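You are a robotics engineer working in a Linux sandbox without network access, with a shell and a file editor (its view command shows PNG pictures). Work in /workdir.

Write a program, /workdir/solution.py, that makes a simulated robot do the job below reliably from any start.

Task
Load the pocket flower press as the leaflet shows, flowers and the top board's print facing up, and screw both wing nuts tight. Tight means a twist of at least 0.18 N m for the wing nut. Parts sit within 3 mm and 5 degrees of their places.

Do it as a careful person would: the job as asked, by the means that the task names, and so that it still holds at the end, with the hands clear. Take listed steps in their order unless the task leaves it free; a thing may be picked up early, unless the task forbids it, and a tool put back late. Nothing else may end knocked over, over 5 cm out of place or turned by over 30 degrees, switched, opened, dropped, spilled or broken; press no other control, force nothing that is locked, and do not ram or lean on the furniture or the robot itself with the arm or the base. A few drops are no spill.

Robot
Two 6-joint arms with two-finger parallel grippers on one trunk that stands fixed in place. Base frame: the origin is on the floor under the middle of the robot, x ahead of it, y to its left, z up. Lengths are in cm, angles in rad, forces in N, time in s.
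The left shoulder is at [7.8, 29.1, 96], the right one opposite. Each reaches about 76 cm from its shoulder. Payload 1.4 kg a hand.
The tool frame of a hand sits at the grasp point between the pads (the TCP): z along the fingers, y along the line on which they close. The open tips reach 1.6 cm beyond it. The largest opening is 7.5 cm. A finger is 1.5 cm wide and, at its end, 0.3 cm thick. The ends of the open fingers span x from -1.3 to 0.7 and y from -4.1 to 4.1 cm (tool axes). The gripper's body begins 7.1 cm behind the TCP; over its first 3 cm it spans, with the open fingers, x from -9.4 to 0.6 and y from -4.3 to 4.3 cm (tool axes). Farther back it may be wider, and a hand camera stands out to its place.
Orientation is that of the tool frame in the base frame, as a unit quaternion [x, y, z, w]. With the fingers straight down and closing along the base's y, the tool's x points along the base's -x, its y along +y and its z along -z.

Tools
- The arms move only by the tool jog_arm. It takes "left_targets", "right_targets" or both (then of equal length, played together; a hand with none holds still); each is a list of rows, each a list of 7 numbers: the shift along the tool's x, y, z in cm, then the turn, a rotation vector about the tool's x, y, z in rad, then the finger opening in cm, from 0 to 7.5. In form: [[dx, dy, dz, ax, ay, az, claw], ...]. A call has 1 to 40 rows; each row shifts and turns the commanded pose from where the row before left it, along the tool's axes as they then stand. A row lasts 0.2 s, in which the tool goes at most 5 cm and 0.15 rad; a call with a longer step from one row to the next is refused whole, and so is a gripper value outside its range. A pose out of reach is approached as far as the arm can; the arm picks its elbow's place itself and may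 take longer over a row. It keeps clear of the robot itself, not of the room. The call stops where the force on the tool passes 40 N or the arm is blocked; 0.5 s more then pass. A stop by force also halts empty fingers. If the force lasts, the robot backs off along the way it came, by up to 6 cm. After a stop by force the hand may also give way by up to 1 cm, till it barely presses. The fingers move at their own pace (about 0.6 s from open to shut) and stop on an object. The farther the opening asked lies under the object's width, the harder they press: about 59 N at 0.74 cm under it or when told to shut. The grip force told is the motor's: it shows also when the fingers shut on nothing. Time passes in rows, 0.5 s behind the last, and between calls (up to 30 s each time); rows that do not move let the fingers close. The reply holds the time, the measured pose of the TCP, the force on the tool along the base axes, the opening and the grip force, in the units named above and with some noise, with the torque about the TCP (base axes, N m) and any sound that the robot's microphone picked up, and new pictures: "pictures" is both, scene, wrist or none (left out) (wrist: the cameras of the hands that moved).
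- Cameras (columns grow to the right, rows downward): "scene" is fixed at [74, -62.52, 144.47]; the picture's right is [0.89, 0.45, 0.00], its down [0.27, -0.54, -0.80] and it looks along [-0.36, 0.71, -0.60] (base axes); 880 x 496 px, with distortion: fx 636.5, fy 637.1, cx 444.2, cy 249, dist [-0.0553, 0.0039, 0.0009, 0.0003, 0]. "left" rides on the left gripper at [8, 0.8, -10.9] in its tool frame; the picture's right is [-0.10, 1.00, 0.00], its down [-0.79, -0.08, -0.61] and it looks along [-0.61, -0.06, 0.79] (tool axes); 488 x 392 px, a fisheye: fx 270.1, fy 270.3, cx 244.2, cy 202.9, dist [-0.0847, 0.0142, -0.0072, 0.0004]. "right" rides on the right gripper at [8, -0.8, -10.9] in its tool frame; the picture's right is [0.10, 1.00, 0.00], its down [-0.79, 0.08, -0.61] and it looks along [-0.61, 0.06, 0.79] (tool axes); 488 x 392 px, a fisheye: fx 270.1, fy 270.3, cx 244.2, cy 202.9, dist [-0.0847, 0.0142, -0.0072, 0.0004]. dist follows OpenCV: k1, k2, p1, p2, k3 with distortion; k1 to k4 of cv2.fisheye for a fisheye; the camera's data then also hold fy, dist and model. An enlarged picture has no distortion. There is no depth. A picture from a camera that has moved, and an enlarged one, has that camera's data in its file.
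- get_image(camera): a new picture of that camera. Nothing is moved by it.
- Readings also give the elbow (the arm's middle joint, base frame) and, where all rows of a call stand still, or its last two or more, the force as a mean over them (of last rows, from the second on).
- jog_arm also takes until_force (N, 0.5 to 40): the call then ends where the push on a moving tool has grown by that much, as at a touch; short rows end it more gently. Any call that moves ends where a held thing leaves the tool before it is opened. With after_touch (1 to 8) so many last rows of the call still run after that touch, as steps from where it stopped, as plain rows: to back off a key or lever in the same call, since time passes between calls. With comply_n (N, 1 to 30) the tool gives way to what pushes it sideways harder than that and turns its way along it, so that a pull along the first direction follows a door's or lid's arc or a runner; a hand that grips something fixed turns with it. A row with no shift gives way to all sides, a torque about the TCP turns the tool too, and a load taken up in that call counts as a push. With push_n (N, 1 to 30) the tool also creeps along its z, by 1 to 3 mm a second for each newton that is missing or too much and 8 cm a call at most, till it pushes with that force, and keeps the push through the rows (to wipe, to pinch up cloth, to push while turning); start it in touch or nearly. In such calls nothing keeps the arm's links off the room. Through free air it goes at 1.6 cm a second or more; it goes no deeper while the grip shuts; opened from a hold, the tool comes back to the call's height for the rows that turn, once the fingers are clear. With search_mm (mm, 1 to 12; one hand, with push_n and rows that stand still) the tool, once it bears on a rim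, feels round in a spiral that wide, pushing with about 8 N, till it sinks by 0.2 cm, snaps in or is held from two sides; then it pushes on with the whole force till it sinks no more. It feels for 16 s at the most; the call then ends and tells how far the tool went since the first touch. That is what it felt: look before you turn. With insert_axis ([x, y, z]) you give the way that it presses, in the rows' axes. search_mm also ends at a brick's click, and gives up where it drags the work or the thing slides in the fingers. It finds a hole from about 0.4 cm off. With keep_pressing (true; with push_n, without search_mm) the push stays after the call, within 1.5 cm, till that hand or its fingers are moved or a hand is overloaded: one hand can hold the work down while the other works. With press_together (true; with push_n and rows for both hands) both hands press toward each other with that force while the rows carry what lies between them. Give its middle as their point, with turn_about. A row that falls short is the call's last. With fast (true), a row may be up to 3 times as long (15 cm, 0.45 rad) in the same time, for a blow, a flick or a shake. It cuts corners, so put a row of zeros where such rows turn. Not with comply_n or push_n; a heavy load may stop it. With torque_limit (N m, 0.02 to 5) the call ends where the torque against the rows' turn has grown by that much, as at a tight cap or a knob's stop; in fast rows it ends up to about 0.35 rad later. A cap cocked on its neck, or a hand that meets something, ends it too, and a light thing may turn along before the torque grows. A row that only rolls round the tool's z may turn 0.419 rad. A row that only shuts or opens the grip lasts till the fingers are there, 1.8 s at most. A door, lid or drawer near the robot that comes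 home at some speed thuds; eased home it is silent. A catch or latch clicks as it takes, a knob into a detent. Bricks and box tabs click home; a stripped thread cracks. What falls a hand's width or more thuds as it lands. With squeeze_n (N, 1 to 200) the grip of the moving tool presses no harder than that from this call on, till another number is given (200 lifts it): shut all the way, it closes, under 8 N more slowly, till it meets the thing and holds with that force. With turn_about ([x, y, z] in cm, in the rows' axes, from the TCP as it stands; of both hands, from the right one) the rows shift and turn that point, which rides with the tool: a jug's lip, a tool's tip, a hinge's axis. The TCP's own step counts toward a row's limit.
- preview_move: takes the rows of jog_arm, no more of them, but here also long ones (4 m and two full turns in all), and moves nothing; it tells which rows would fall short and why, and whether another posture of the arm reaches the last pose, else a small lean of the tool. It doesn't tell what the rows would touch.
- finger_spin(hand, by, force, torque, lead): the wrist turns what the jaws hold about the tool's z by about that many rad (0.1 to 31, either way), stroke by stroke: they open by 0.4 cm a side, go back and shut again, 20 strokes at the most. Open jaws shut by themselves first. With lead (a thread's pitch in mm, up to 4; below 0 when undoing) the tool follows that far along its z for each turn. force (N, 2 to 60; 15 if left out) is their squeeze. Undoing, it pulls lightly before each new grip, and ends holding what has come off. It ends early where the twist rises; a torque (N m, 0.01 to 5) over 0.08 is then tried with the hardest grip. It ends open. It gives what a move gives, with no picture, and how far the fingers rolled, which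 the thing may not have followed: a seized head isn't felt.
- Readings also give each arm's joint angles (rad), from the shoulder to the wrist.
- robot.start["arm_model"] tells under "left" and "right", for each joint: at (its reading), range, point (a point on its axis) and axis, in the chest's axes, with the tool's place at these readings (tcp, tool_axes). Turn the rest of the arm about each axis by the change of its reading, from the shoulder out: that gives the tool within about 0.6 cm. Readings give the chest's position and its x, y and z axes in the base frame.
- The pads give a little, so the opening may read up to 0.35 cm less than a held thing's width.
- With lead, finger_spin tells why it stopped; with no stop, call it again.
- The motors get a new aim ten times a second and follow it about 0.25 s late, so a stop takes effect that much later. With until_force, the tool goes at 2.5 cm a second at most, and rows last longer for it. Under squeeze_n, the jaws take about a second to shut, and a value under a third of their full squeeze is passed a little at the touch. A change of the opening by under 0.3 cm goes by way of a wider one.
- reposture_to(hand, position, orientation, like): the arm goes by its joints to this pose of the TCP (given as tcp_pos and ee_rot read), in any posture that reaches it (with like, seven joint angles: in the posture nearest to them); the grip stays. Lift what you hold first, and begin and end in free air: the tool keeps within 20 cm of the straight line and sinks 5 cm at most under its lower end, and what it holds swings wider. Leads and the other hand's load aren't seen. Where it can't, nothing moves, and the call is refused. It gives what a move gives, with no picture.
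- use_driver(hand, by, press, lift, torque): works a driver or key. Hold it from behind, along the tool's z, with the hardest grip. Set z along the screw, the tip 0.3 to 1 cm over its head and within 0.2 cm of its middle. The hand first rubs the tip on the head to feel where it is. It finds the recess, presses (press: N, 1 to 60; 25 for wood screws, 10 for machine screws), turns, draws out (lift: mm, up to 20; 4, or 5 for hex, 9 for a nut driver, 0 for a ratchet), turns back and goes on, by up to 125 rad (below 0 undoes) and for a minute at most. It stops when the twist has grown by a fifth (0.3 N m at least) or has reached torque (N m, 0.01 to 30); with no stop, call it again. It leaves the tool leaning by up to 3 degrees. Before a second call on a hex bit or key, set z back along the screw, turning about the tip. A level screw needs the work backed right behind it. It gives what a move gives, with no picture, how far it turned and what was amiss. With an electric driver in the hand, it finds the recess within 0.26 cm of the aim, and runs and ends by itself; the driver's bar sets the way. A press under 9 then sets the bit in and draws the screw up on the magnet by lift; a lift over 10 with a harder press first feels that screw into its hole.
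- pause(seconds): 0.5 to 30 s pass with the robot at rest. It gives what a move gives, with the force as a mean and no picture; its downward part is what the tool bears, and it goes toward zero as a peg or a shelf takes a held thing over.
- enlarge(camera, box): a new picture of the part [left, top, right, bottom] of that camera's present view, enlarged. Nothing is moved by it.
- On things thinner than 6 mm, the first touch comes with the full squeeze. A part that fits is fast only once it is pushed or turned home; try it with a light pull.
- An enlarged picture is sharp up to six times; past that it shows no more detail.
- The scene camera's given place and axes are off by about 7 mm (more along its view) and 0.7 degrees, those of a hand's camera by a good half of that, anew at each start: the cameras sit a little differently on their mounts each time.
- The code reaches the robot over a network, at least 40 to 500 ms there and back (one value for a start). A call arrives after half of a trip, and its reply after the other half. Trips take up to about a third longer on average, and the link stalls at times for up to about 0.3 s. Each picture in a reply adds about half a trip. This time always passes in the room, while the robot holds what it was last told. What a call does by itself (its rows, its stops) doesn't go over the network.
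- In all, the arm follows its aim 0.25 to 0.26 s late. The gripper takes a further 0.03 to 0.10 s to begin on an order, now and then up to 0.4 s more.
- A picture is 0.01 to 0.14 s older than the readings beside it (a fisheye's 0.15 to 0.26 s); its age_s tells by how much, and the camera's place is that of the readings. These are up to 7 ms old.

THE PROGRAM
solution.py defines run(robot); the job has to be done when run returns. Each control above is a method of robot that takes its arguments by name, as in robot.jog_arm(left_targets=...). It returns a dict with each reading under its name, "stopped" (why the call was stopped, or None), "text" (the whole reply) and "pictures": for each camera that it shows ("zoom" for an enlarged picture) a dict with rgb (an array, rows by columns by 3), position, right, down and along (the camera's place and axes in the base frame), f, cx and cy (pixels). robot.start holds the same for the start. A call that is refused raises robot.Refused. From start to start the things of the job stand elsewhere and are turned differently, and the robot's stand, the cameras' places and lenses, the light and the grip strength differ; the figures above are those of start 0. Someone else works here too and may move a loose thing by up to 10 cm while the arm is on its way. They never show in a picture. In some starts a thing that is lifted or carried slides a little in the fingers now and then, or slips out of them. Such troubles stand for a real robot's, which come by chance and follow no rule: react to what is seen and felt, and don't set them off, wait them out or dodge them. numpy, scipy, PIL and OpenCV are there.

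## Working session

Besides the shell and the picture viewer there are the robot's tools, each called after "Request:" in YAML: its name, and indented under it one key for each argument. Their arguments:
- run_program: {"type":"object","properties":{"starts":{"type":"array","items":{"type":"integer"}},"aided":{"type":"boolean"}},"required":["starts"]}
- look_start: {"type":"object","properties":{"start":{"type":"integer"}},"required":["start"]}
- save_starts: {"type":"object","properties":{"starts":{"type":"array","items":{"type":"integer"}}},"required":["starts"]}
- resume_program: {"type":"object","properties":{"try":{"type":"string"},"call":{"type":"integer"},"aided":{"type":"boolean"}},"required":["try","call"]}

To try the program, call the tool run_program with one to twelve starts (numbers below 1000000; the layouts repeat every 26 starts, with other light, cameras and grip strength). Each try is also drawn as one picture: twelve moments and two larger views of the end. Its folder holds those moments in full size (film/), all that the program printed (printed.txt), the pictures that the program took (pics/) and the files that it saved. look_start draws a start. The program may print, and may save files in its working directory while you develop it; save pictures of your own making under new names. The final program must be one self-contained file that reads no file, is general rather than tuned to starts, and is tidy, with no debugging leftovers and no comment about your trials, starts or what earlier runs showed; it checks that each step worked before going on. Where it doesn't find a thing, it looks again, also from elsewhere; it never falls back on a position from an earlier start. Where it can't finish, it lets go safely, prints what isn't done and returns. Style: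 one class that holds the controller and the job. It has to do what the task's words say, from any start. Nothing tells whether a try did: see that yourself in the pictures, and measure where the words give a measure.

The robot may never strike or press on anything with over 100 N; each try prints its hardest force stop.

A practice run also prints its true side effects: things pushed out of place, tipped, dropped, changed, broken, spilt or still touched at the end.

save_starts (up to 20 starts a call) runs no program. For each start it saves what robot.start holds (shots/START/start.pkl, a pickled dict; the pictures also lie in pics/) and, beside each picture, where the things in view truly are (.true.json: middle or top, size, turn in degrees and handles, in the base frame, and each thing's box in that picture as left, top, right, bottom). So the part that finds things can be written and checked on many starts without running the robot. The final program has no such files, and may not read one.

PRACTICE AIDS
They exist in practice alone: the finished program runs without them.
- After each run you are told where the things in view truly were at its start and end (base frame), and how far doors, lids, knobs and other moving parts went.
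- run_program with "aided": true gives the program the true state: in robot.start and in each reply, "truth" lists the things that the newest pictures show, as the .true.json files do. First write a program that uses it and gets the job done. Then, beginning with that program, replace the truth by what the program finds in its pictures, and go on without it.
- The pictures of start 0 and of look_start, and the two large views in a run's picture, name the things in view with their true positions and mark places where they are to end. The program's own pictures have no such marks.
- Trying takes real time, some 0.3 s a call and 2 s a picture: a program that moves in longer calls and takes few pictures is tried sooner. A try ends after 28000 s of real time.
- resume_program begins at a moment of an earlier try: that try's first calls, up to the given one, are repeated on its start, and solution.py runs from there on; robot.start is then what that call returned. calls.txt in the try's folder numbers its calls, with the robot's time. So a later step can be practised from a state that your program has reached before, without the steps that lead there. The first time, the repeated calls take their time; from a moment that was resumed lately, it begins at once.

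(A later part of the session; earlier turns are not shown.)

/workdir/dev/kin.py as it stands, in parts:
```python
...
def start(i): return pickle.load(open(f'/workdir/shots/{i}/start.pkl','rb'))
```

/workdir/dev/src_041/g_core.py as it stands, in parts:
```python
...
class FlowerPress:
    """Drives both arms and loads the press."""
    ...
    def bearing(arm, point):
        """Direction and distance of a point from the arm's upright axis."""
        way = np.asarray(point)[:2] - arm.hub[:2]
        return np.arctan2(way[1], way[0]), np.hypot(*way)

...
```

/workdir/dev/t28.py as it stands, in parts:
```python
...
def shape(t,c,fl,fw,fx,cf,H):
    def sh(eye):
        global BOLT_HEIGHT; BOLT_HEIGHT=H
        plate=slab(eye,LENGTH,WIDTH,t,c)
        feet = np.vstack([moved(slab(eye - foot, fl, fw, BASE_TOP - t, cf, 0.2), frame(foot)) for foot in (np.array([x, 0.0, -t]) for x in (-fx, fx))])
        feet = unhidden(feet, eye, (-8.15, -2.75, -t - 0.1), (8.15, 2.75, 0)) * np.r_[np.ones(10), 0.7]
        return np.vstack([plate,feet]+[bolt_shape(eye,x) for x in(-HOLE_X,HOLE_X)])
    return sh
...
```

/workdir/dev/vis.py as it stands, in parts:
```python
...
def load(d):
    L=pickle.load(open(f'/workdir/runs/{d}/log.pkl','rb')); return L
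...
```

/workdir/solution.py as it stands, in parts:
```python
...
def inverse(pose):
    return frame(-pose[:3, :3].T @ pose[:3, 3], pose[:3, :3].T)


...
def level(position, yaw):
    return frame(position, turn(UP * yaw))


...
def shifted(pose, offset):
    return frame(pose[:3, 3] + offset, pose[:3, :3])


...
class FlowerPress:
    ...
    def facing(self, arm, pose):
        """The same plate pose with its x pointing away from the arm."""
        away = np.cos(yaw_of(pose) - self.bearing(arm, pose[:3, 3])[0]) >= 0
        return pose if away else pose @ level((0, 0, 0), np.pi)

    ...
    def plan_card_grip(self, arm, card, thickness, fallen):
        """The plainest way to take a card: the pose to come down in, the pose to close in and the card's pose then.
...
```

View /tmp/m225.png

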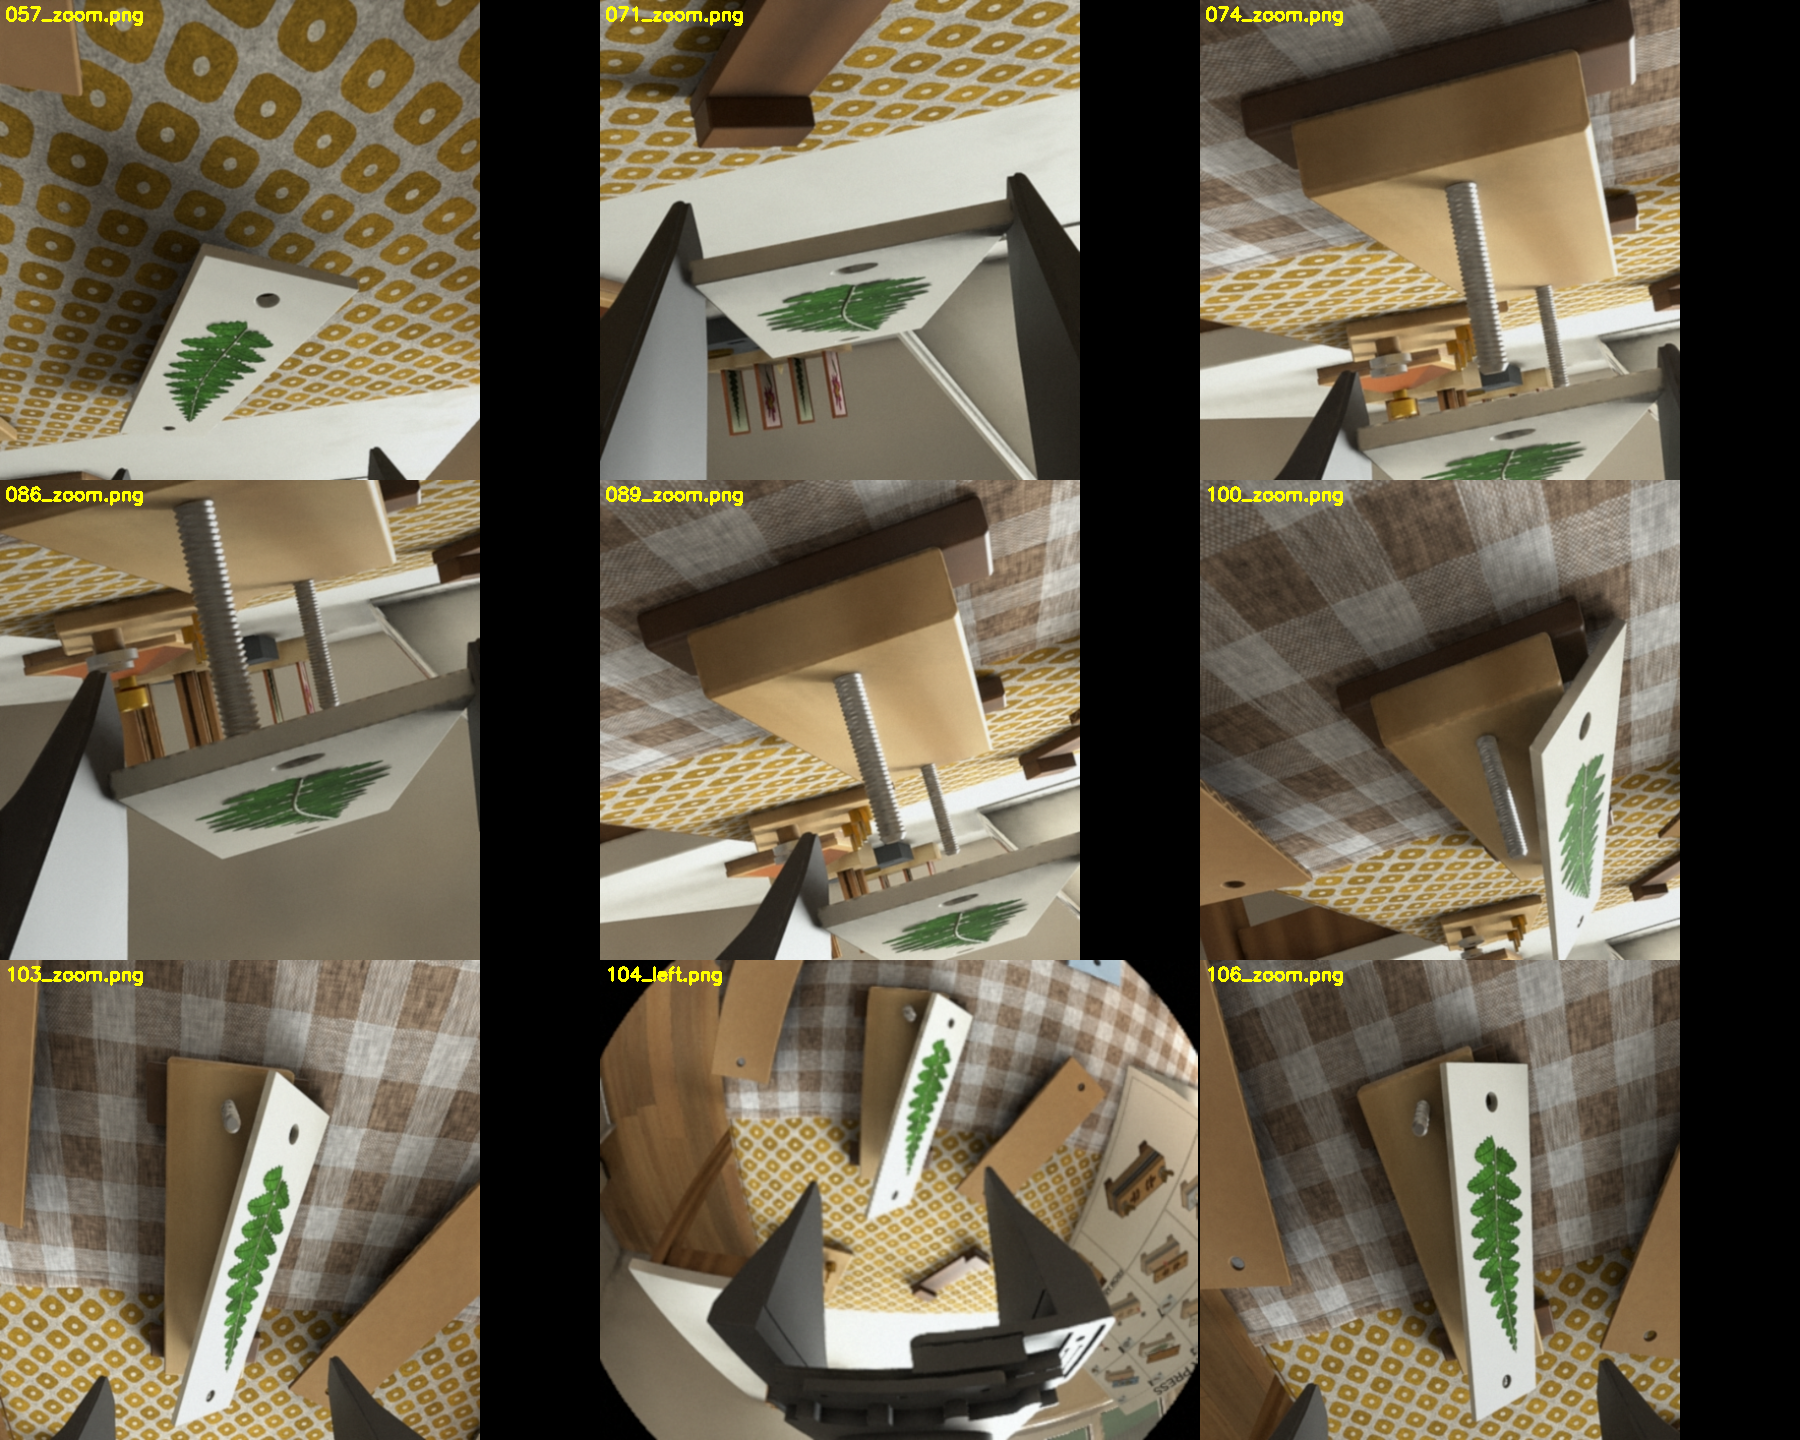

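```bash
cd /workdir/runs && python - <<'E'
import cv2,numpy as np,glob
ims=[]
for s in (208,215,217,221,223,228,230,232,233):
    fs=sorted(glob.glob(f'041_start{s}/pics/*_zoom.png'),key=lambda f:int(f.split('/')[-1].split('_')[0]))
    im=cv2.imread(fs[-1]); k=min(480/im.shape[1],480/im.shape[0]); im=cv2.resize(im,None,fx=k,fy=k)
    c=np.zeros((480,480,3),np.uint8); c[:im.shape[0],:im.shape[1]]=im; cv2.putText(c,str(s),(5,20),0,0.7,(0,255,255),2); ims.append(c)
    print(s, repr(open(f'041_start{s}/printed.txt').read()[:300]))
cv2.imwrite('/tmp/ends.png',np.vstack([np.hstack(ims[i:i+3]) for i in range(0,9,3)]))
E
cd /workdir; sed -n '/def tighten/,$p' src/j_screw.py; sed -n '/def feel_down/,/^    def [a-z_]*(/p' src/g_core.py; sed -n '/def follow/,/^    def [a-z_]*(/p' src/g_core.py;  grep -n "Slipped" src/*.py
```

```text
208 ''
215 ''
217 ''
221 ''
223 ''
228 ''
230 ''
232 ''
233 ''
    def tighten(self, arm, twist):
        """Screw the nut at this arm's end tight while the other hand keeps the press from turning."""
        helper = self.other(arm)
        for _ in range(4):
            self.park(helper)
            self.locate_press(arm)
            press = self.press
            self.park(arm)
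            if helper is self.left:
                self.hold_press()
            else:
                self.hold_nut()
            self.press = press
            tight = self.screw(arm, twist)
            self.park(arm)
            self.let_go(helper, OPEN if helper is self.left else NUT_OPEN)
            if tight:
                return self.park(helper)
        raise Unfinished("a wing nut could not be screwed tight")
    def feel_down(self, arm, point, depth, radius, twist=0.0, rows=26):
        """Sink while the wrist circles a point of the tool, so that a hole there finds the bolt under it."""
        pose, jacobian = self.jacobian_at(arm, point)
        sink = joints_for(arm, shifted(pose, -UP * depth))[0] - joints_for(arm, pose)[0]
        wrist, path = np.linalg.inv(jacobian[[0, 1, 5]][:, 3:]), []
        for row in range(1, rows + 1):
            size, angle = min(row / (0.6 * rows), 1.0, (rows - row) / 2), row * 1.1
            sway = wrist @ [radius * np.cos(angle), radius * np.sin(angle), twist * np.sin(0.62 * angle)]
            path.append(arm.read + sink * min(1.25 * row / rows, 1.0) + np.r_[0, 0, 0, sway * size])
        self.follow(arm, path)

    def settle(self, arm, goal, point=(0, 0, 0), tolerance=(0.05, 0.15, 0.02, 0.005), tries=10):
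    def follow(self, arm, path, openings=None):
        """Take the joints along a path and ease off at the end."""
        aims = self.led(arm.read, path)
        if np.ndim(openings):
            openings = [*openings, openings[-1], openings[-1]]
        return self.jog(arm, aims + [aims[-1], path[-1]], openings)

    @staticmethod
    def trim(arm):
src/g_core.py:20:class Slipped(Exception):
src/g_core.py:124:                raise Slipped()
src/h_cards.py:295:            except Slipped:
src/i_parts.py:215:            except Slipped:
src/k_job.py:51:                except Slipped:
```

View /tmp/ends.png

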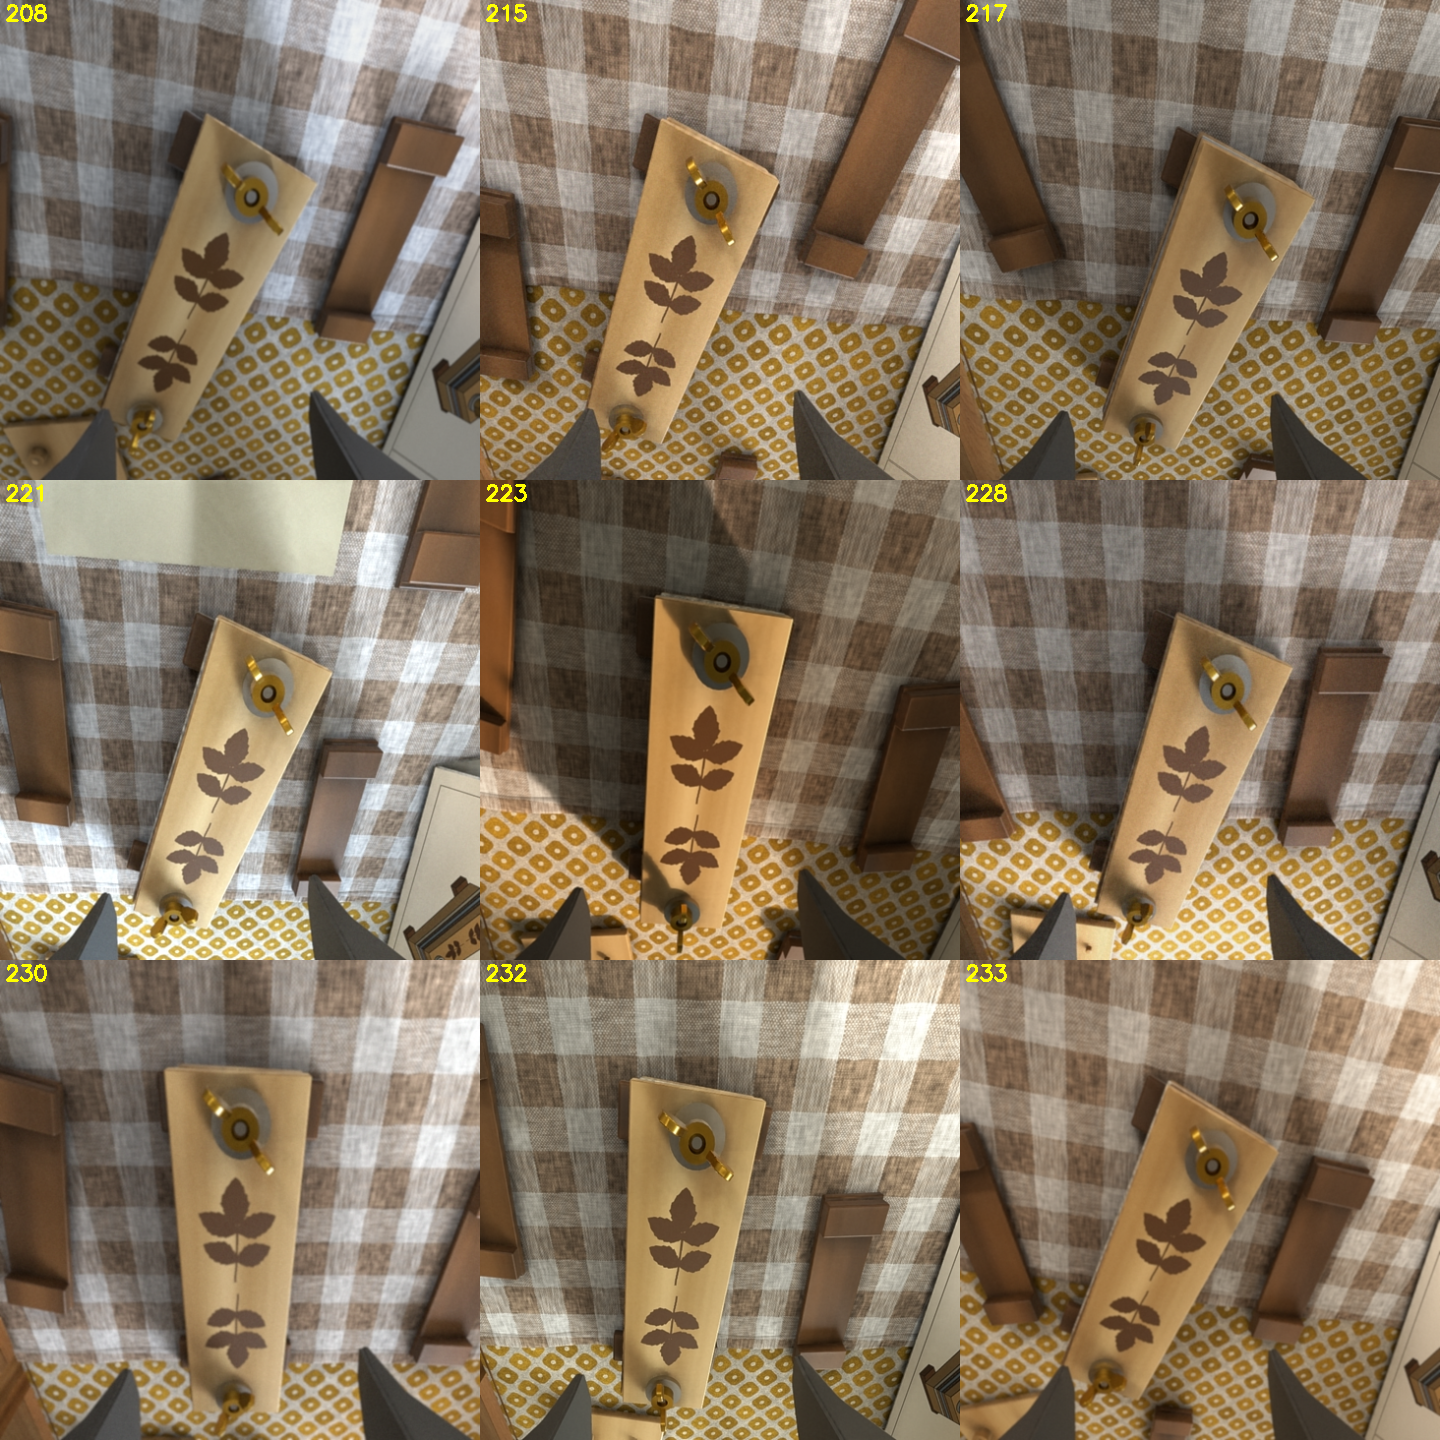

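```bash
cd /workdir && ls shots | tr '\n' ' '; cat > /tmp/plan.py <<'E'
import sys,pickle,glob,json,numpy as np
sys.path.insert(0,'/workdir')
import solution as S
class R: pass
d=sorted(glob.glob('/workdir/shots/*/start.pkl'))
r=R(); r.start=pickle.load(open(d[0],'rb'))
c=S.FlowerPress(r)
cases={208:(62.3,-2.9,-16,43.3,8.3,-52),215:(63.6,-4.9,-49,46.2,3.9,-48),217:(64.5,-3.8,-54,46.6,4.2,-54),221:(63.3,-11.8,-50,41.4,4.4,-47),223:(63.4,1.2,-47,44.3,6.4,-37),225:(66.7,-4.3,-80,43.4,6.1,-44),228:(61.6,-10.4,-85,42.5,2,-49),230:(57.5,-12,-34,41.1,2.6,-35),232:(63.1,-11.9,-48,41.9,.9,-43),233:(60.2,-4.7,-45,45.6,6,-46)}
for k,(x,y,a,px,py,pa) in cases.items():
    c.press=S.level((px,py,S.TABLE+S.BASE_TOP),np.radians(pa))
    card=c.facing(c.left,S.level((x,y,78.0),np.radians(a)))
    out=[]
    for it in range(3):
        g=c.plan_card_grip(c.left,card,0.4,False)
        if g is None: out.append(None); break
        p=S.inverse(g.card)@g.last
        out.append(f"d{c.bearing(c.left,card[:3,3])[1]:.1f} pitch {np.degrees(g.pitch):.0f} slant {g.slant:.2f} tcp_x {p[0,3]:.1f} roll {np.degrees(np.arcsin(p[2,1])):.0f}")
        card=S.shifted(g.card,-2.5*card[:3,0])
    print(k,*out,sep=' | ')
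E
python /tmp/plan.py; sed -n 100,130p src/g_core.py
```

```text
0 1 10 11 12 13 14 15 16 17 18 19 2 20 21 22 23 24 25 3 4 5 6 7 8 9 208 | d65.2 pitch 30 slant 0.00 tcp_x -6.9 roll 0 | d62.8 pitch 24 slant 0.00 tcp_x -6.8 roll 0 | d60.4 pitch 18 slant 0.00 tcp_x -6.6 roll 0
215 | d67.4 pitch 33 slant 0.00 tcp_x -7.7 roll 0 | d65.0 pitch 30 slant 0.00 tcp_x -6.9 roll 0 | d62.6 pitch 24 slant 0.00 tcp_x -6.8 roll 0
217 | d67.6 pitch 36 slant 0.26 tcp_x -7.0 roll 0 | d65.3 pitch 27 slant 0.00 tcp_x -7.5 roll 0 | d62.8 pitch 24 slant 0.00 tcp_x -6.8 roll 0
221 | d70.9 pitch 39 slant 0.00 tcp_x -7.8 roll 0 | d68.5 pitch 36 slant 0.00 tcp_x -7.7 roll 0 | d66.1 pitch 30 slant 0.00 tcp_x -7.6 roll 0
223 | d64.2 pitch 27 slant 0.00 tcp_x -7.5 roll 0 | d61.9 pitch 21 slant 0.00 tcp_x -7.4 roll 0 | d59.6 pitch 18 slant 0.00 tcp_x -6.6 roll 0
225 | d69.7 pitch 42 slant 0.47 tcp_x -6.8 roll 11 | d68.2 pitch 36 slant 0.26 tcp_x -7.0 roll 0 | d65.9 pitch 30 slant 0.00 tcp_x -6.9 roll 0
228 | d68.7 pitch 45 slant 0.47 tcp_x -7.2 roll 0 | d67.1 pitch 36 slant 0.26 tcp_x -6.2 roll 0 | d64.9 pitch 27 slant 0.00 tcp_x -7.5 roll 0
230 | d66.5 pitch 30 slant 0.00 tcp_x -7.6 roll 0 | d64.0 pitch 24 slant 0.00 tcp_x -7.5 roll 0 | d61.5 pitch 18 slant 0.00 tcp_x -7.3 roll 0
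232 | d70.8 pitch 39 slant 0.00 tcp_x -7.8 roll 0 | d68.4 pitch 36 slant 0.00 tcp_x -7.0 roll 0 | d66.0 pitch 30 slant 0.00 tcp_x -7.6 roll 0
233 | d64.4 pitch 27 slant 0.00 tcp_x -6.8 roll 0 | d61.9 pitch 21 slant 0.00 tcp_x -6.7 roll 0 | d59.5 pitch 15 slant 0.00 tcp_x -7.3 roll 0
            poses = [forward(arm, joints) for joints in aims]
            steps = [step_between(*pair) for pair in zip(poses, poses[1:])]
            if all(np.linalg.norm(step[:3]) < 4.8 and np.linalg.norm(step[3:]) < 0.146 for step in steps):
                return list(zip(aims[1:], steps))

    def jog(self, arm, aims, openings=None, **options):
        """Send joint aims (as the motors read them), one a row. Returns False if the robot stopped early."""
        openings = np.clip(np.broadcast_to(arm.opening if openings is None else openings, len(aims)), 0, OPEN)
        plan, start = [], arm.aim
        for aim, opening in zip(aims, openings):
            plan += [(*row, float(opening)) for row in self.rows_between(arm, start, aim)]
            start = aim
        for first in range(0, len(plan), 40):
            rows = []
            for aim, step, opening in plan[first:first + 40]:
                rows.append([*step.tolist(), opening])
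                arm.swivel = np.clip(arm.swivel, aim[0] - PLAY - FRICTION[0], aim[0] + PLAY + FRICTION[0])
                arm.aim, arm.opening = aim, opening
            reply = self.robot.jog_arm(**{arm.side + "_targets": rows}, **options)
            self.note_readings(reply)
            stopped = reply["stopped"] or "out of reach" in reply["text"]
            if stopped:
                arm.aim = arm.read.copy()
            if arm.held and arm.opening == 0 and (arm.width < arm.held.width - 0.6 or "left the tool" in reply["text"]):
                raise Slipped()
            if stopped:
                return False
        return True

    @staticmethod
    def led(start, path):
```

```bash
cd /workdir/runs && cat > /tmp/seq.py <<'E'
import sys,glob
for s in (208,215,217,221,223,225,228,230,232,233):
    L=[l.split() for l in open(f'041_start{s}/calls.txt') if l[0].isdigit()]
    t=[0]+[float(l[1]) for l in L]
    out=''
    for i,l in enumerate(L[:110]):
        if i<40: continue
        out+= {'enlarge':' E','get_image':' G'}.get(l[3], ' %.0f'%(t[i+1]-t[i]))
    print(s,out)
E
python /tmp/seq.py; python - <<'E'
import cv2,numpy as np,glob
ims=[]
for s in (208,215,217,221,223,225,228,230,232,233):
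    fs=sorted(glob.glob(f'/workdir/runs/041_start{s}/pics/*.png'),key=lambda f:int(f.split('/')[-1].split('_')[0]))
    i=[k for k,f in enumerate(fs) if f.endswith('_left.png')]
    # the survey's last wide picture is followed by the fern's
    z=[f for f in fs if f.endswith('zoom.png') and int(f.split('/')[-1].split('_')[0])>55][:3]
    for f in z[1:3]:
        im=cv2.imread(f); k=min(400/im.shape[1],400/im.shape[0]); im=cv2.resize(im,None,fx=k,fy=k)
        c=np.zeros((400,400,3),np.uint8); c[:im.shape[0],:im.shape[1]]=im; cv2.putText(c,f'{s} {f[-12:-9]}',(5,20),0,0.7,(0,0,255),2); ims.append(c)
cv2.imwrite('/tmp/held.png',np.vstack([np.hstack(ims[i:i+4]) for i in range(0,20,4)]))
E
```

```text
208  E 3 2 4 2 E 6 E 2 4 E 5 E 2 2 6 E 2 2 2 E 4 E 2 2 3 3 E 4 E 3 2 2 7 E 3 2 2 E 5 G E 7 G E 6 G E 5 G E 9 G E 7 G E 7 G E 7 G E 5 G E 8 G E 8
215  E 3 2 2 2 3 2 E 6 E 2 4 E 5 E 3 4 E 5 E 3 1 7 E 2 2 2 E 4 E 2 2 3 2 E 4 E 4 2 2 2 2 2 2 2 6 E 3 2 2 E 6 G E 9 E 2 2 2 3 2 E 6 E 3 2 2 6 E 2
217  6 E E 4 E 5 E 4 E 4 E 4 E 3 E 3 E 10 4 G 8 E 3 2 2 2 1 2 2 2 E 6 E 2 4 E 5 E 2 1 2 6 E 3 2 2 E 4 E 2 2 3 2 E 4 E 3 2 1 1 2 1 6 E 2 2 2 E 6 G
221  E 4 2 1 6 2 2 2 E 3 1 2 1 1 1 3 2 E 7 E 2 5 E 6 E 2 1 1 6 E 2 2 2 E 5 E 2 2 3 2 E 3 E 2 1 6 E 2 1 2 E 4 E 2 2 3 2 E 5 E 2 1 6 E 2 1 2 E 3 E
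223  E 3 2 2 2 3 2 E 6 E 2 5 E 5 E 2 2 7 E 2 2 2 E 5 E 2 2 3 3 E 4 E 4 2 2 2 6 E 3 2 2 E 5 E 2 2 3 2 E 6 E 3 2 7 E 2 2 2 E 3 E 2 2 4 3 E 4 E 4 2
225  G 8 E 3 1 2 2 1 3 1 1 2 2 E 7 E 2 1 1 1 1 1 1 1 6 E 2 2 E 2 1 1 1 1 5 2 2 E 6 E G 4 E G 5 E 4 E G 5 E 2 E 3 E G 6 G E 5 G E 6 G E 6 G E 8 G
228  E 3 2 1 1 1 3 1 1 1 5 2 2 3 E 6 E 2 2 1 1 1 1 1 2 1 1 1 2 2 E 6 E 2 4 E 5 E 2 1 6 E 3 1 2 E 4 E 2 2 1 1 1 3 2 E 3 E 3 1 6 E 2 1 2 E 5 G 7 E
230  E 2 2 3 2 E 6 E 2 1 1 1 1 6 E 2 1 2 E 5 E 2 2 1 1 1 3 2 E 3 2 2 E 3 E 4 E G E G 4 E 3 E G 5 E 2 2 2 2 E 3 E 3 1 1 6 E 2 1 2 E 4 E 2 2 3 2 E
232  E 4 2 3 2 E 7 E 2 1 6 E 2 1 2 E 5 E 2 2 1 3 2 E 3 E 3 1 1 1 6 E 2 1 2 E 5 E 2 2 3 2 E 6 E 3 1 1 6 E 2 2 2 E 3 E 2 2 3 2 E 3 E 3 1 1 1 1 1 6
233  E 2 2 2 3 2 E 6 E 2 4 E 5 E 2 1 1 1 6 E 2 2 2 E 4 E 2 2 2 1 3 3 E 3 E 3 2 1 1 6 E 3 2 2 E 5 E 2 2 1 3 2 E 6 E 3 1 6 E 2 2 2 E 4 E 2 2 3 2 E
```

View /tmp/held.png

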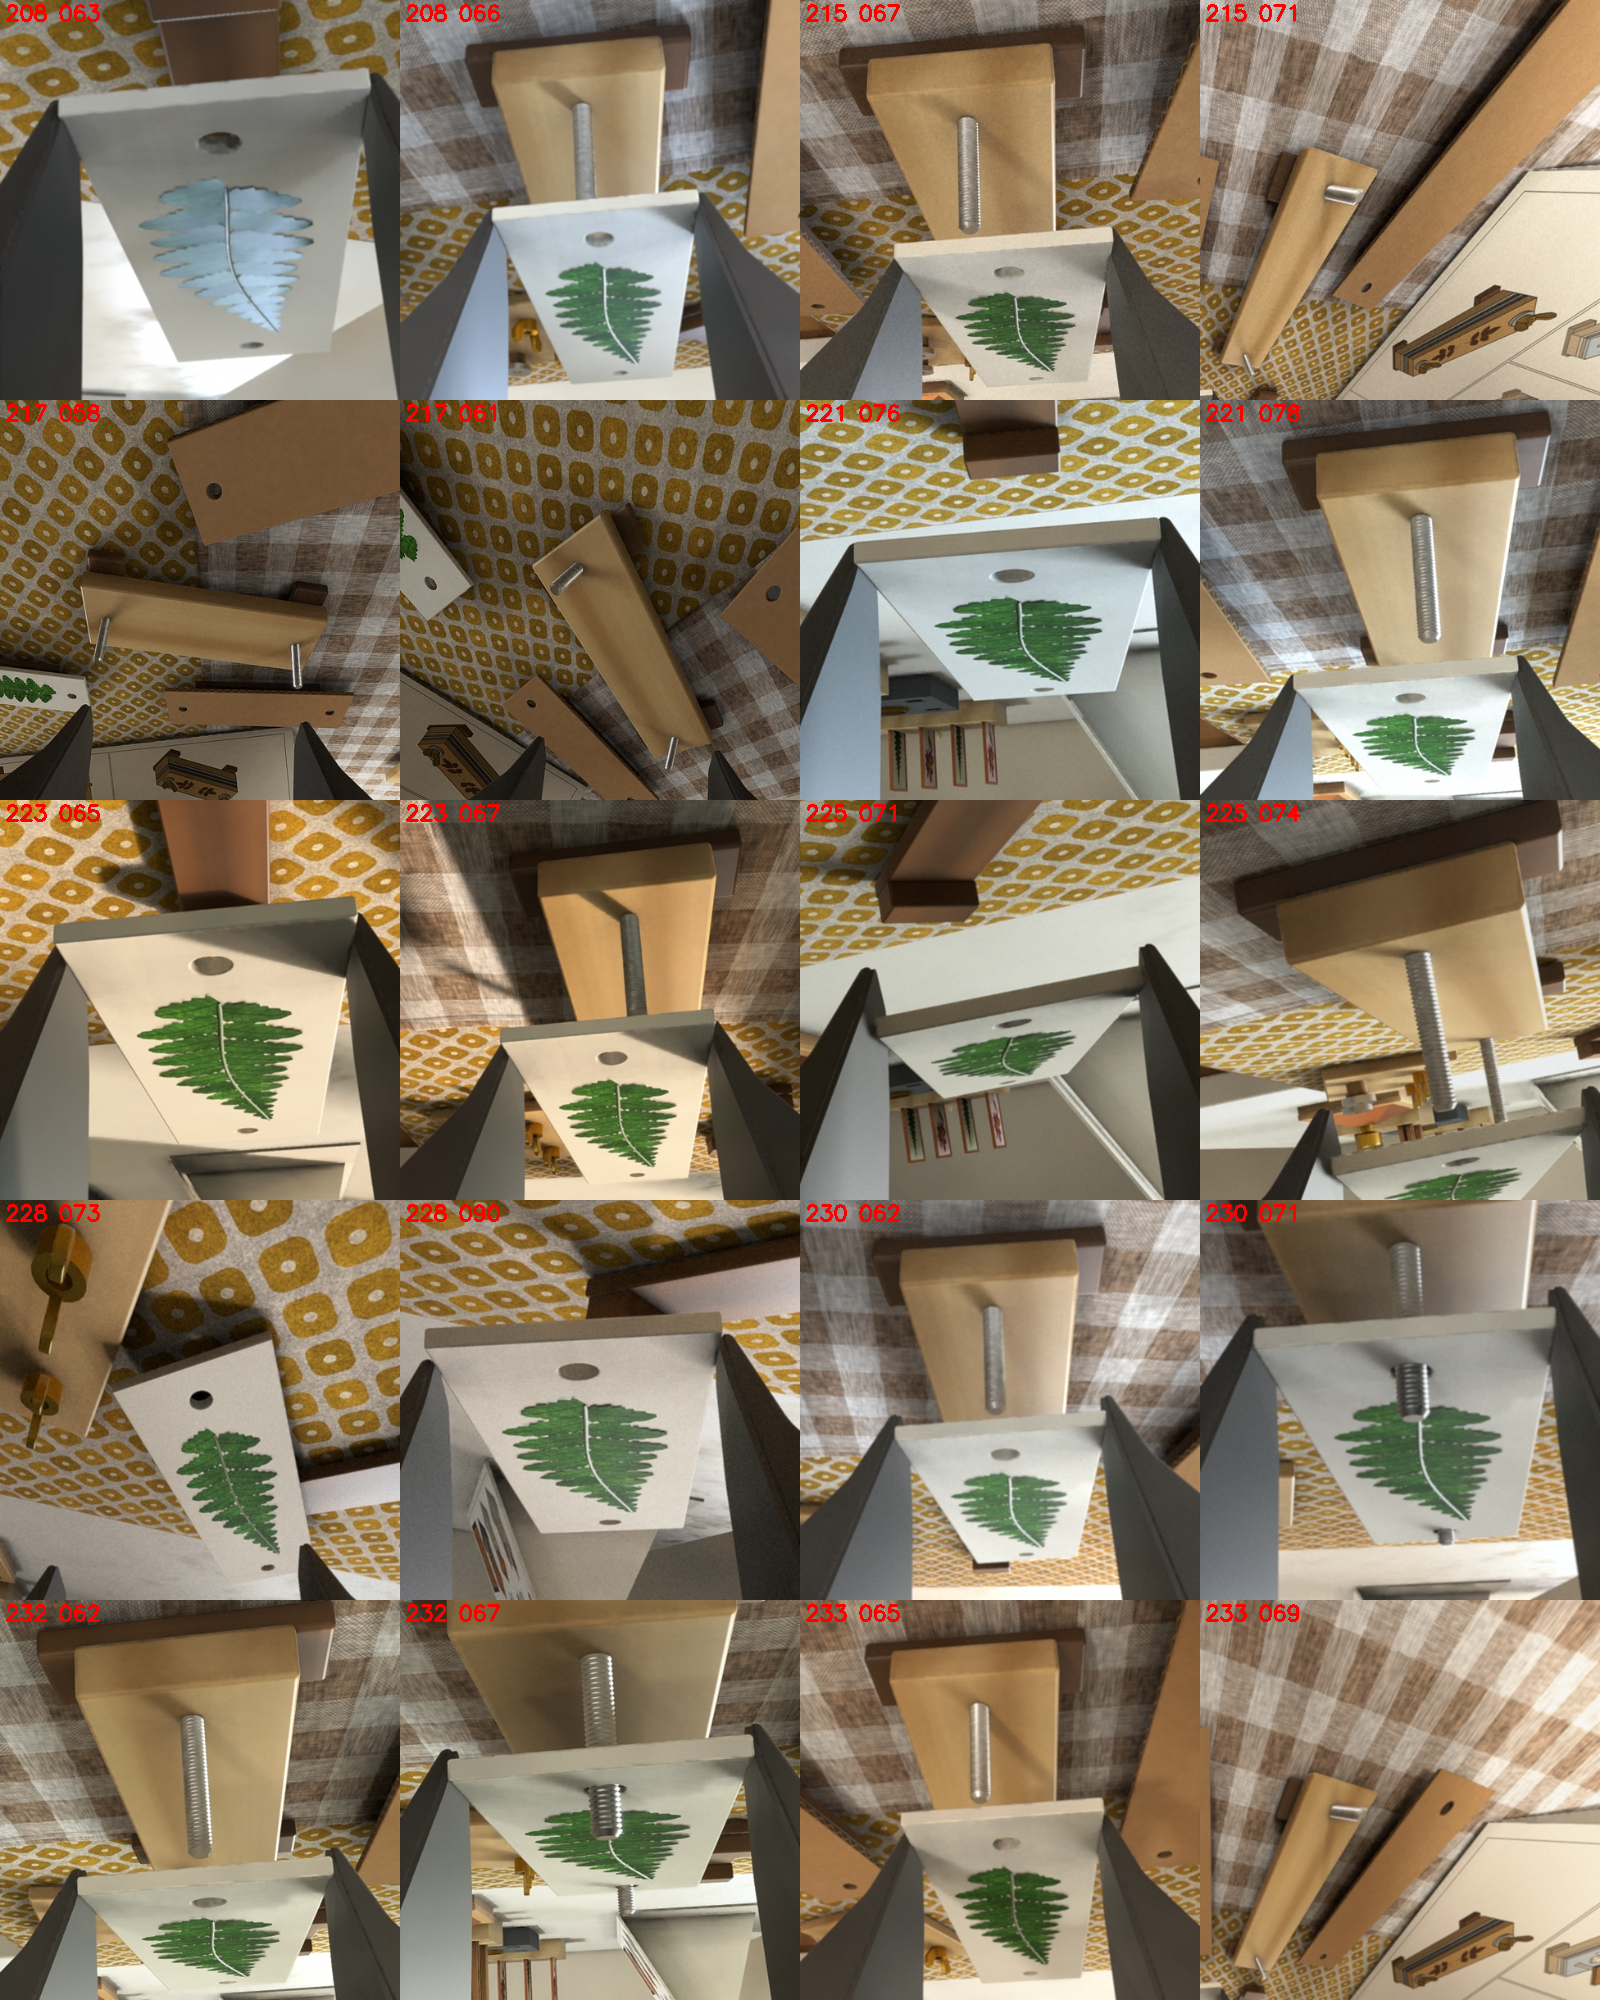

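```bash
cd /workdir/runs && cat > /tmp/mont.py <<'E'
import cv2,numpy as np,glob,sys
ims=[]
for spec in sys.argv[2:]:
    d,a,b=spec.split(':')
    fs=sorted(glob.glob(f'/workdir/runs/{d}/pics/*.png'),key=lambda f:int(f.split('/')[-1].split('_')[0]))
    for f in fs:
        n=int(f.split('/')[-1].split('_')[0])
        if int(a)<=n<=int(b):
            im=cv2.imread(f); k=min(330/im.shape[1],330/im.shape[0]); im=cv2.resize(im,None,fx=k,fy=k,interpolation=cv2.INTER_AREA)
            c=np.zeros((330,330,3),np.uint8); c[:im.shape[0],:im.shape[1]]=im; cv2.putText(c,f'{d[-3:]} {n}',(5,20),0,0.7,(0,0,255),2); ims.append(c)
while len(ims)%5: ims.append(np.zeros((330,330,3),np.uint8))
cv2.imwrite(sys.argv[1],np.vstack([np.hstack(ims[i:i+5]) for i in range(0,len(ims),5)]))
E
python /tmp/mont.py /tmp/a.png 041_start228:52:93 041_start230:74:122
cat > /tmp/seq2.py <<'E'
for s in (208,215,217,221,223,228,230,232,233):
    L=[l.split() for l in open(f'/workdir/runs/041_start{s}/calls.txt') if l[0].isdigit()]
    t=[0]+[float(l[1]) for l in L]
    out=''
    for i,l in enumerate(L):
        if i<40: continue
        if i%50==0: out+=f'[{i}]'
        d=t[i+1]-t[i]
        out+= {'enlarge':'E','get_image':'G','jog_arm':str(min(9,int(round(d))))}.get(l[3], l[3][0].upper())
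    print(s,out,'\n')
E
python /tmp/seq2.py
```

```text
208 E3242E6E24[50]E5E226E222E4E2233E4E3227E322E5GE7GE6GE5GE9GE7GE7GE[100]7GE5GE8GE8G7E2232E6E326E222E3E2232E4E3227E322E5E22[150]2233E6E4226E322E57E6E7E2222E323E225E222EE22E5E2222[200]E226E222222225E2E2222225E223EE22E5E222222E324E2222[250]222632E2323EE22E74E42237E4E54E244E44E44E45E44E45E4[300]4E44E245E45E44E45E44E45E294E295E22294E222294E294E2[350]95E282222222622527E5E222222E22222E22222E325E222222[400]2532E2223EE74E57E3E33E225E3E34E54E44E44E44E244E44E[450]44E44E44E44E44E44E244E44E244E44E222284E294E2272222[500]22222222222222222622626E74E4347E4E222222262264E52 

215 E322232E6E[50]24E5E34E5E317E222E4E2232E4E422222226E322E6GE9E2223[100]2E6E3226E222E3E2232E4E4222226E23E421221226E222E6E2[150]233E7E422212227E23E4121226E322E66E6E8E21221E223E22[200]2212225E223EE22E6E22E2E335E2225E223EE22E6E3222E212[250]22E324E22222222532E2223EE22E75E6237E4E54E44E44E44E[300]44E44E44E44E244E44E45E44E45E244E2222294E2122294E29[350]4E294E2212295E294E2295E222922222122622516E6EE322E2[400]22E326E22221532E2223EE75E76E4E53E221225E3E44E44E44[450]E44E44E44E44E54E44E44E44E55E44E44E44E44E44E294E292[500]222222222222222224E222222222222222222222222422826E[550]75E6237E4E2222222222222222212272266E62 

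217 6EE4E5E4E4[50]E4E3E3E94G8E32221222E6E24E5E2126E322E4E2232E4E3211[100]216E222E6G7E2232E7E31111116E222E3E4E2233E4E316E222[150]E6E2232E7E3116E222E66E6E7E22E224E215E2E211111115E2[200]22EE21E6E21E226E2115E2E2115E223EE22E5E22111E324E21[250]111211532E2223EE22E76E5237E3E44E44E44E44E44E44E44E[300]44E44E44E44E44E44E44E294E2212294E294E2294E221284E2[350]221294E294E28222122622516E6E2E226E2211532E2223EE66[400]E66E4E32E2126E3E44E44E44E44E44E44E44E44E44E44E44E4[450]4E44E244E244E44E44E294E262222222222222222222222222[500]222122622616E75E52136E3E2222222212262255E62 

221 E4216222E3[50]1211132E7E25E6E2116E222E5E2232E3E216E212E4E2232E5E[100]216E212E3E2232E3E316E222E5E2232E6E31111116E222E56E[150]5E7E21E223E21111115E2E211111115E222EE11E6E2E226E21[200]1115E2E211211125E2E211111115E222EE11E6E21E223E2111[250]1111522E2223EE21E64E42126E3E44E44E44E44E44E44E44E4[300]4E44E44E44E44E44E44E294E211294E1294E284E294E294E29[350]4E294E221221121221122122622516E6E2111E225E21522E41[400]111532E2122EE64E56E3E42E111124E3E44E44E44E44E44E44[450]E44E44E44E144E44E44E44E44E44E244E294E294E292112122[500]12121212112122112114E221212121212121122422816E74E4[550]226E3E222121212121212111261254E51 

223 E322232E6E[50]25E5E227E222E5E2233E4E42226E322E5E2232E6E327E222E3[100]E2243E4E42221226E222E5G7E2232E6E4126E222E57E6E7E22[150]E324E225E2E225E223EE22E6E22E325E226E223EE22E4E2222[200]2E323E22222222532E42222222532E2223EE22E75E6237E3E4[250]5E45E45E45E45E45E45E45E55E45E45E245E45E45E55E295E2[300]22295E2295E2295E221295E295E22822222722426E6E22E326[350]E212222532E2223EE75E66E4E22E2224E3E54E44E44E44E44E[400]54E44E44E44E44E44E44E44E44E44E44E294E294E292222222[450]2222222222222222222222622617E75E52237E4E2212222222[500]262255E52 

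228 E321113111[50]5223E6E2211111211122E6E24E5E216E312E4E2211132E3E31[100]6E212E5G7E2232E6E316E222E3E2232E3E316E222E5E2232E6[150]E41116E22E3116E212E56E4E8E21E223E211115E222EE11E6E[200]2111E225E21115E222EE11E5E211111E223E21111111521E21[250]23EE11E65E42137E4E45E45E44E45E45E44E44E45E44E45E24[300]5E45E45E44E1111294E1194E1294E1195E295E11194E111295[350]E281121112612516E4E21E225E21111111521E1122EE65E56E[400]3E53E124E3E44E44E44E44E44E44E44E44E44E44E44E44E44E[450]44E44E44E44E294E2911112111111211112111211122612916[500]E65E4236E3E12311111271255E51 

230 E2232E6E21[50]1116E212E5E2211132E322E3E4EGEG4E3EG5E2222E3E3116E2[100]12E4E2232E5E21116E212E3E2232E3E311116E22E3116E212E[150]5E2232121E221132E6E3111116E222E56E4E7E21E223E2115E[200]1E2115E222EE11E6E21E225E215E2E21115E123EE11E6E21E2[250]24E21111111521E1123EE11E65E4237E3E44E45E45E44E44E4[300]5E45E45E45E45E44E44E44E44E295E11195E111294E294E122[350]94E1194E294E11911112612416E5E21111E224E21111111521[400]E1122EE65E56E3E42E125E3E45E55E44E44E45E44E44E45E45[450]E44E44E44E44E44E44E44E294E294E29111111111111111111[500]1111112612816E65E42136E3E21111121111111112261255E5[550]1 

232 E4232E7E21[50]6E212E5E22132E3E31116E212E5E2232E6E3116E222E3E2232[100]E3E3111116E212E5G7E2232E6E31116E212E56E4E7E211111E[150]223E211111115E223EE21E6E211111E225E211111115E2E211[200]15E223EE11E6E211E223E211521E1223EE21E65E42136E3E45[250]E44E1144E44E44E45E45E144E45E44E244E44E44E1294E1111[300]294E1184E294E11294E2111284E294E294E211262111126125[350]16E4E211E224E2111521E1222EE65E56E3E22E115E3E44E44E[400]44E44E44E45E44E44E44E44E44E45E44E44E44E44E44E294E2[450]18121111111211111111211111122612616E65E42136E3E211[500]112261255E51 

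233 E22232E6E2[50]4E5E21116E222E4E222133E3E32116E322E5E22132E6E316E2[100]22E4E2232E4E316E222E5G7E2232E6E311111116E222E56E5E[150]7E21E224E211111215E223EE21E6E211E225E211111115E222[200]EE22E4E211E224E21532E2223EE22E75E52137E3E2144E44E2[250]144E44E44E44E44E244E244E44E44E44E44E44E44E44E21294[300]E2294E294E2111294E21294E211292222122622516E6E31E22[350]5E21532E2222EE65E66E3E43E21125E3E44E44E44E45E45E45[400]E45E45E45E44E45E45E45E45E45E45E45E2295E29222222222[450]2222214E2212222222222222222222122422816E75E5236E3E[500]212222222222222222222222212272255E61 
```

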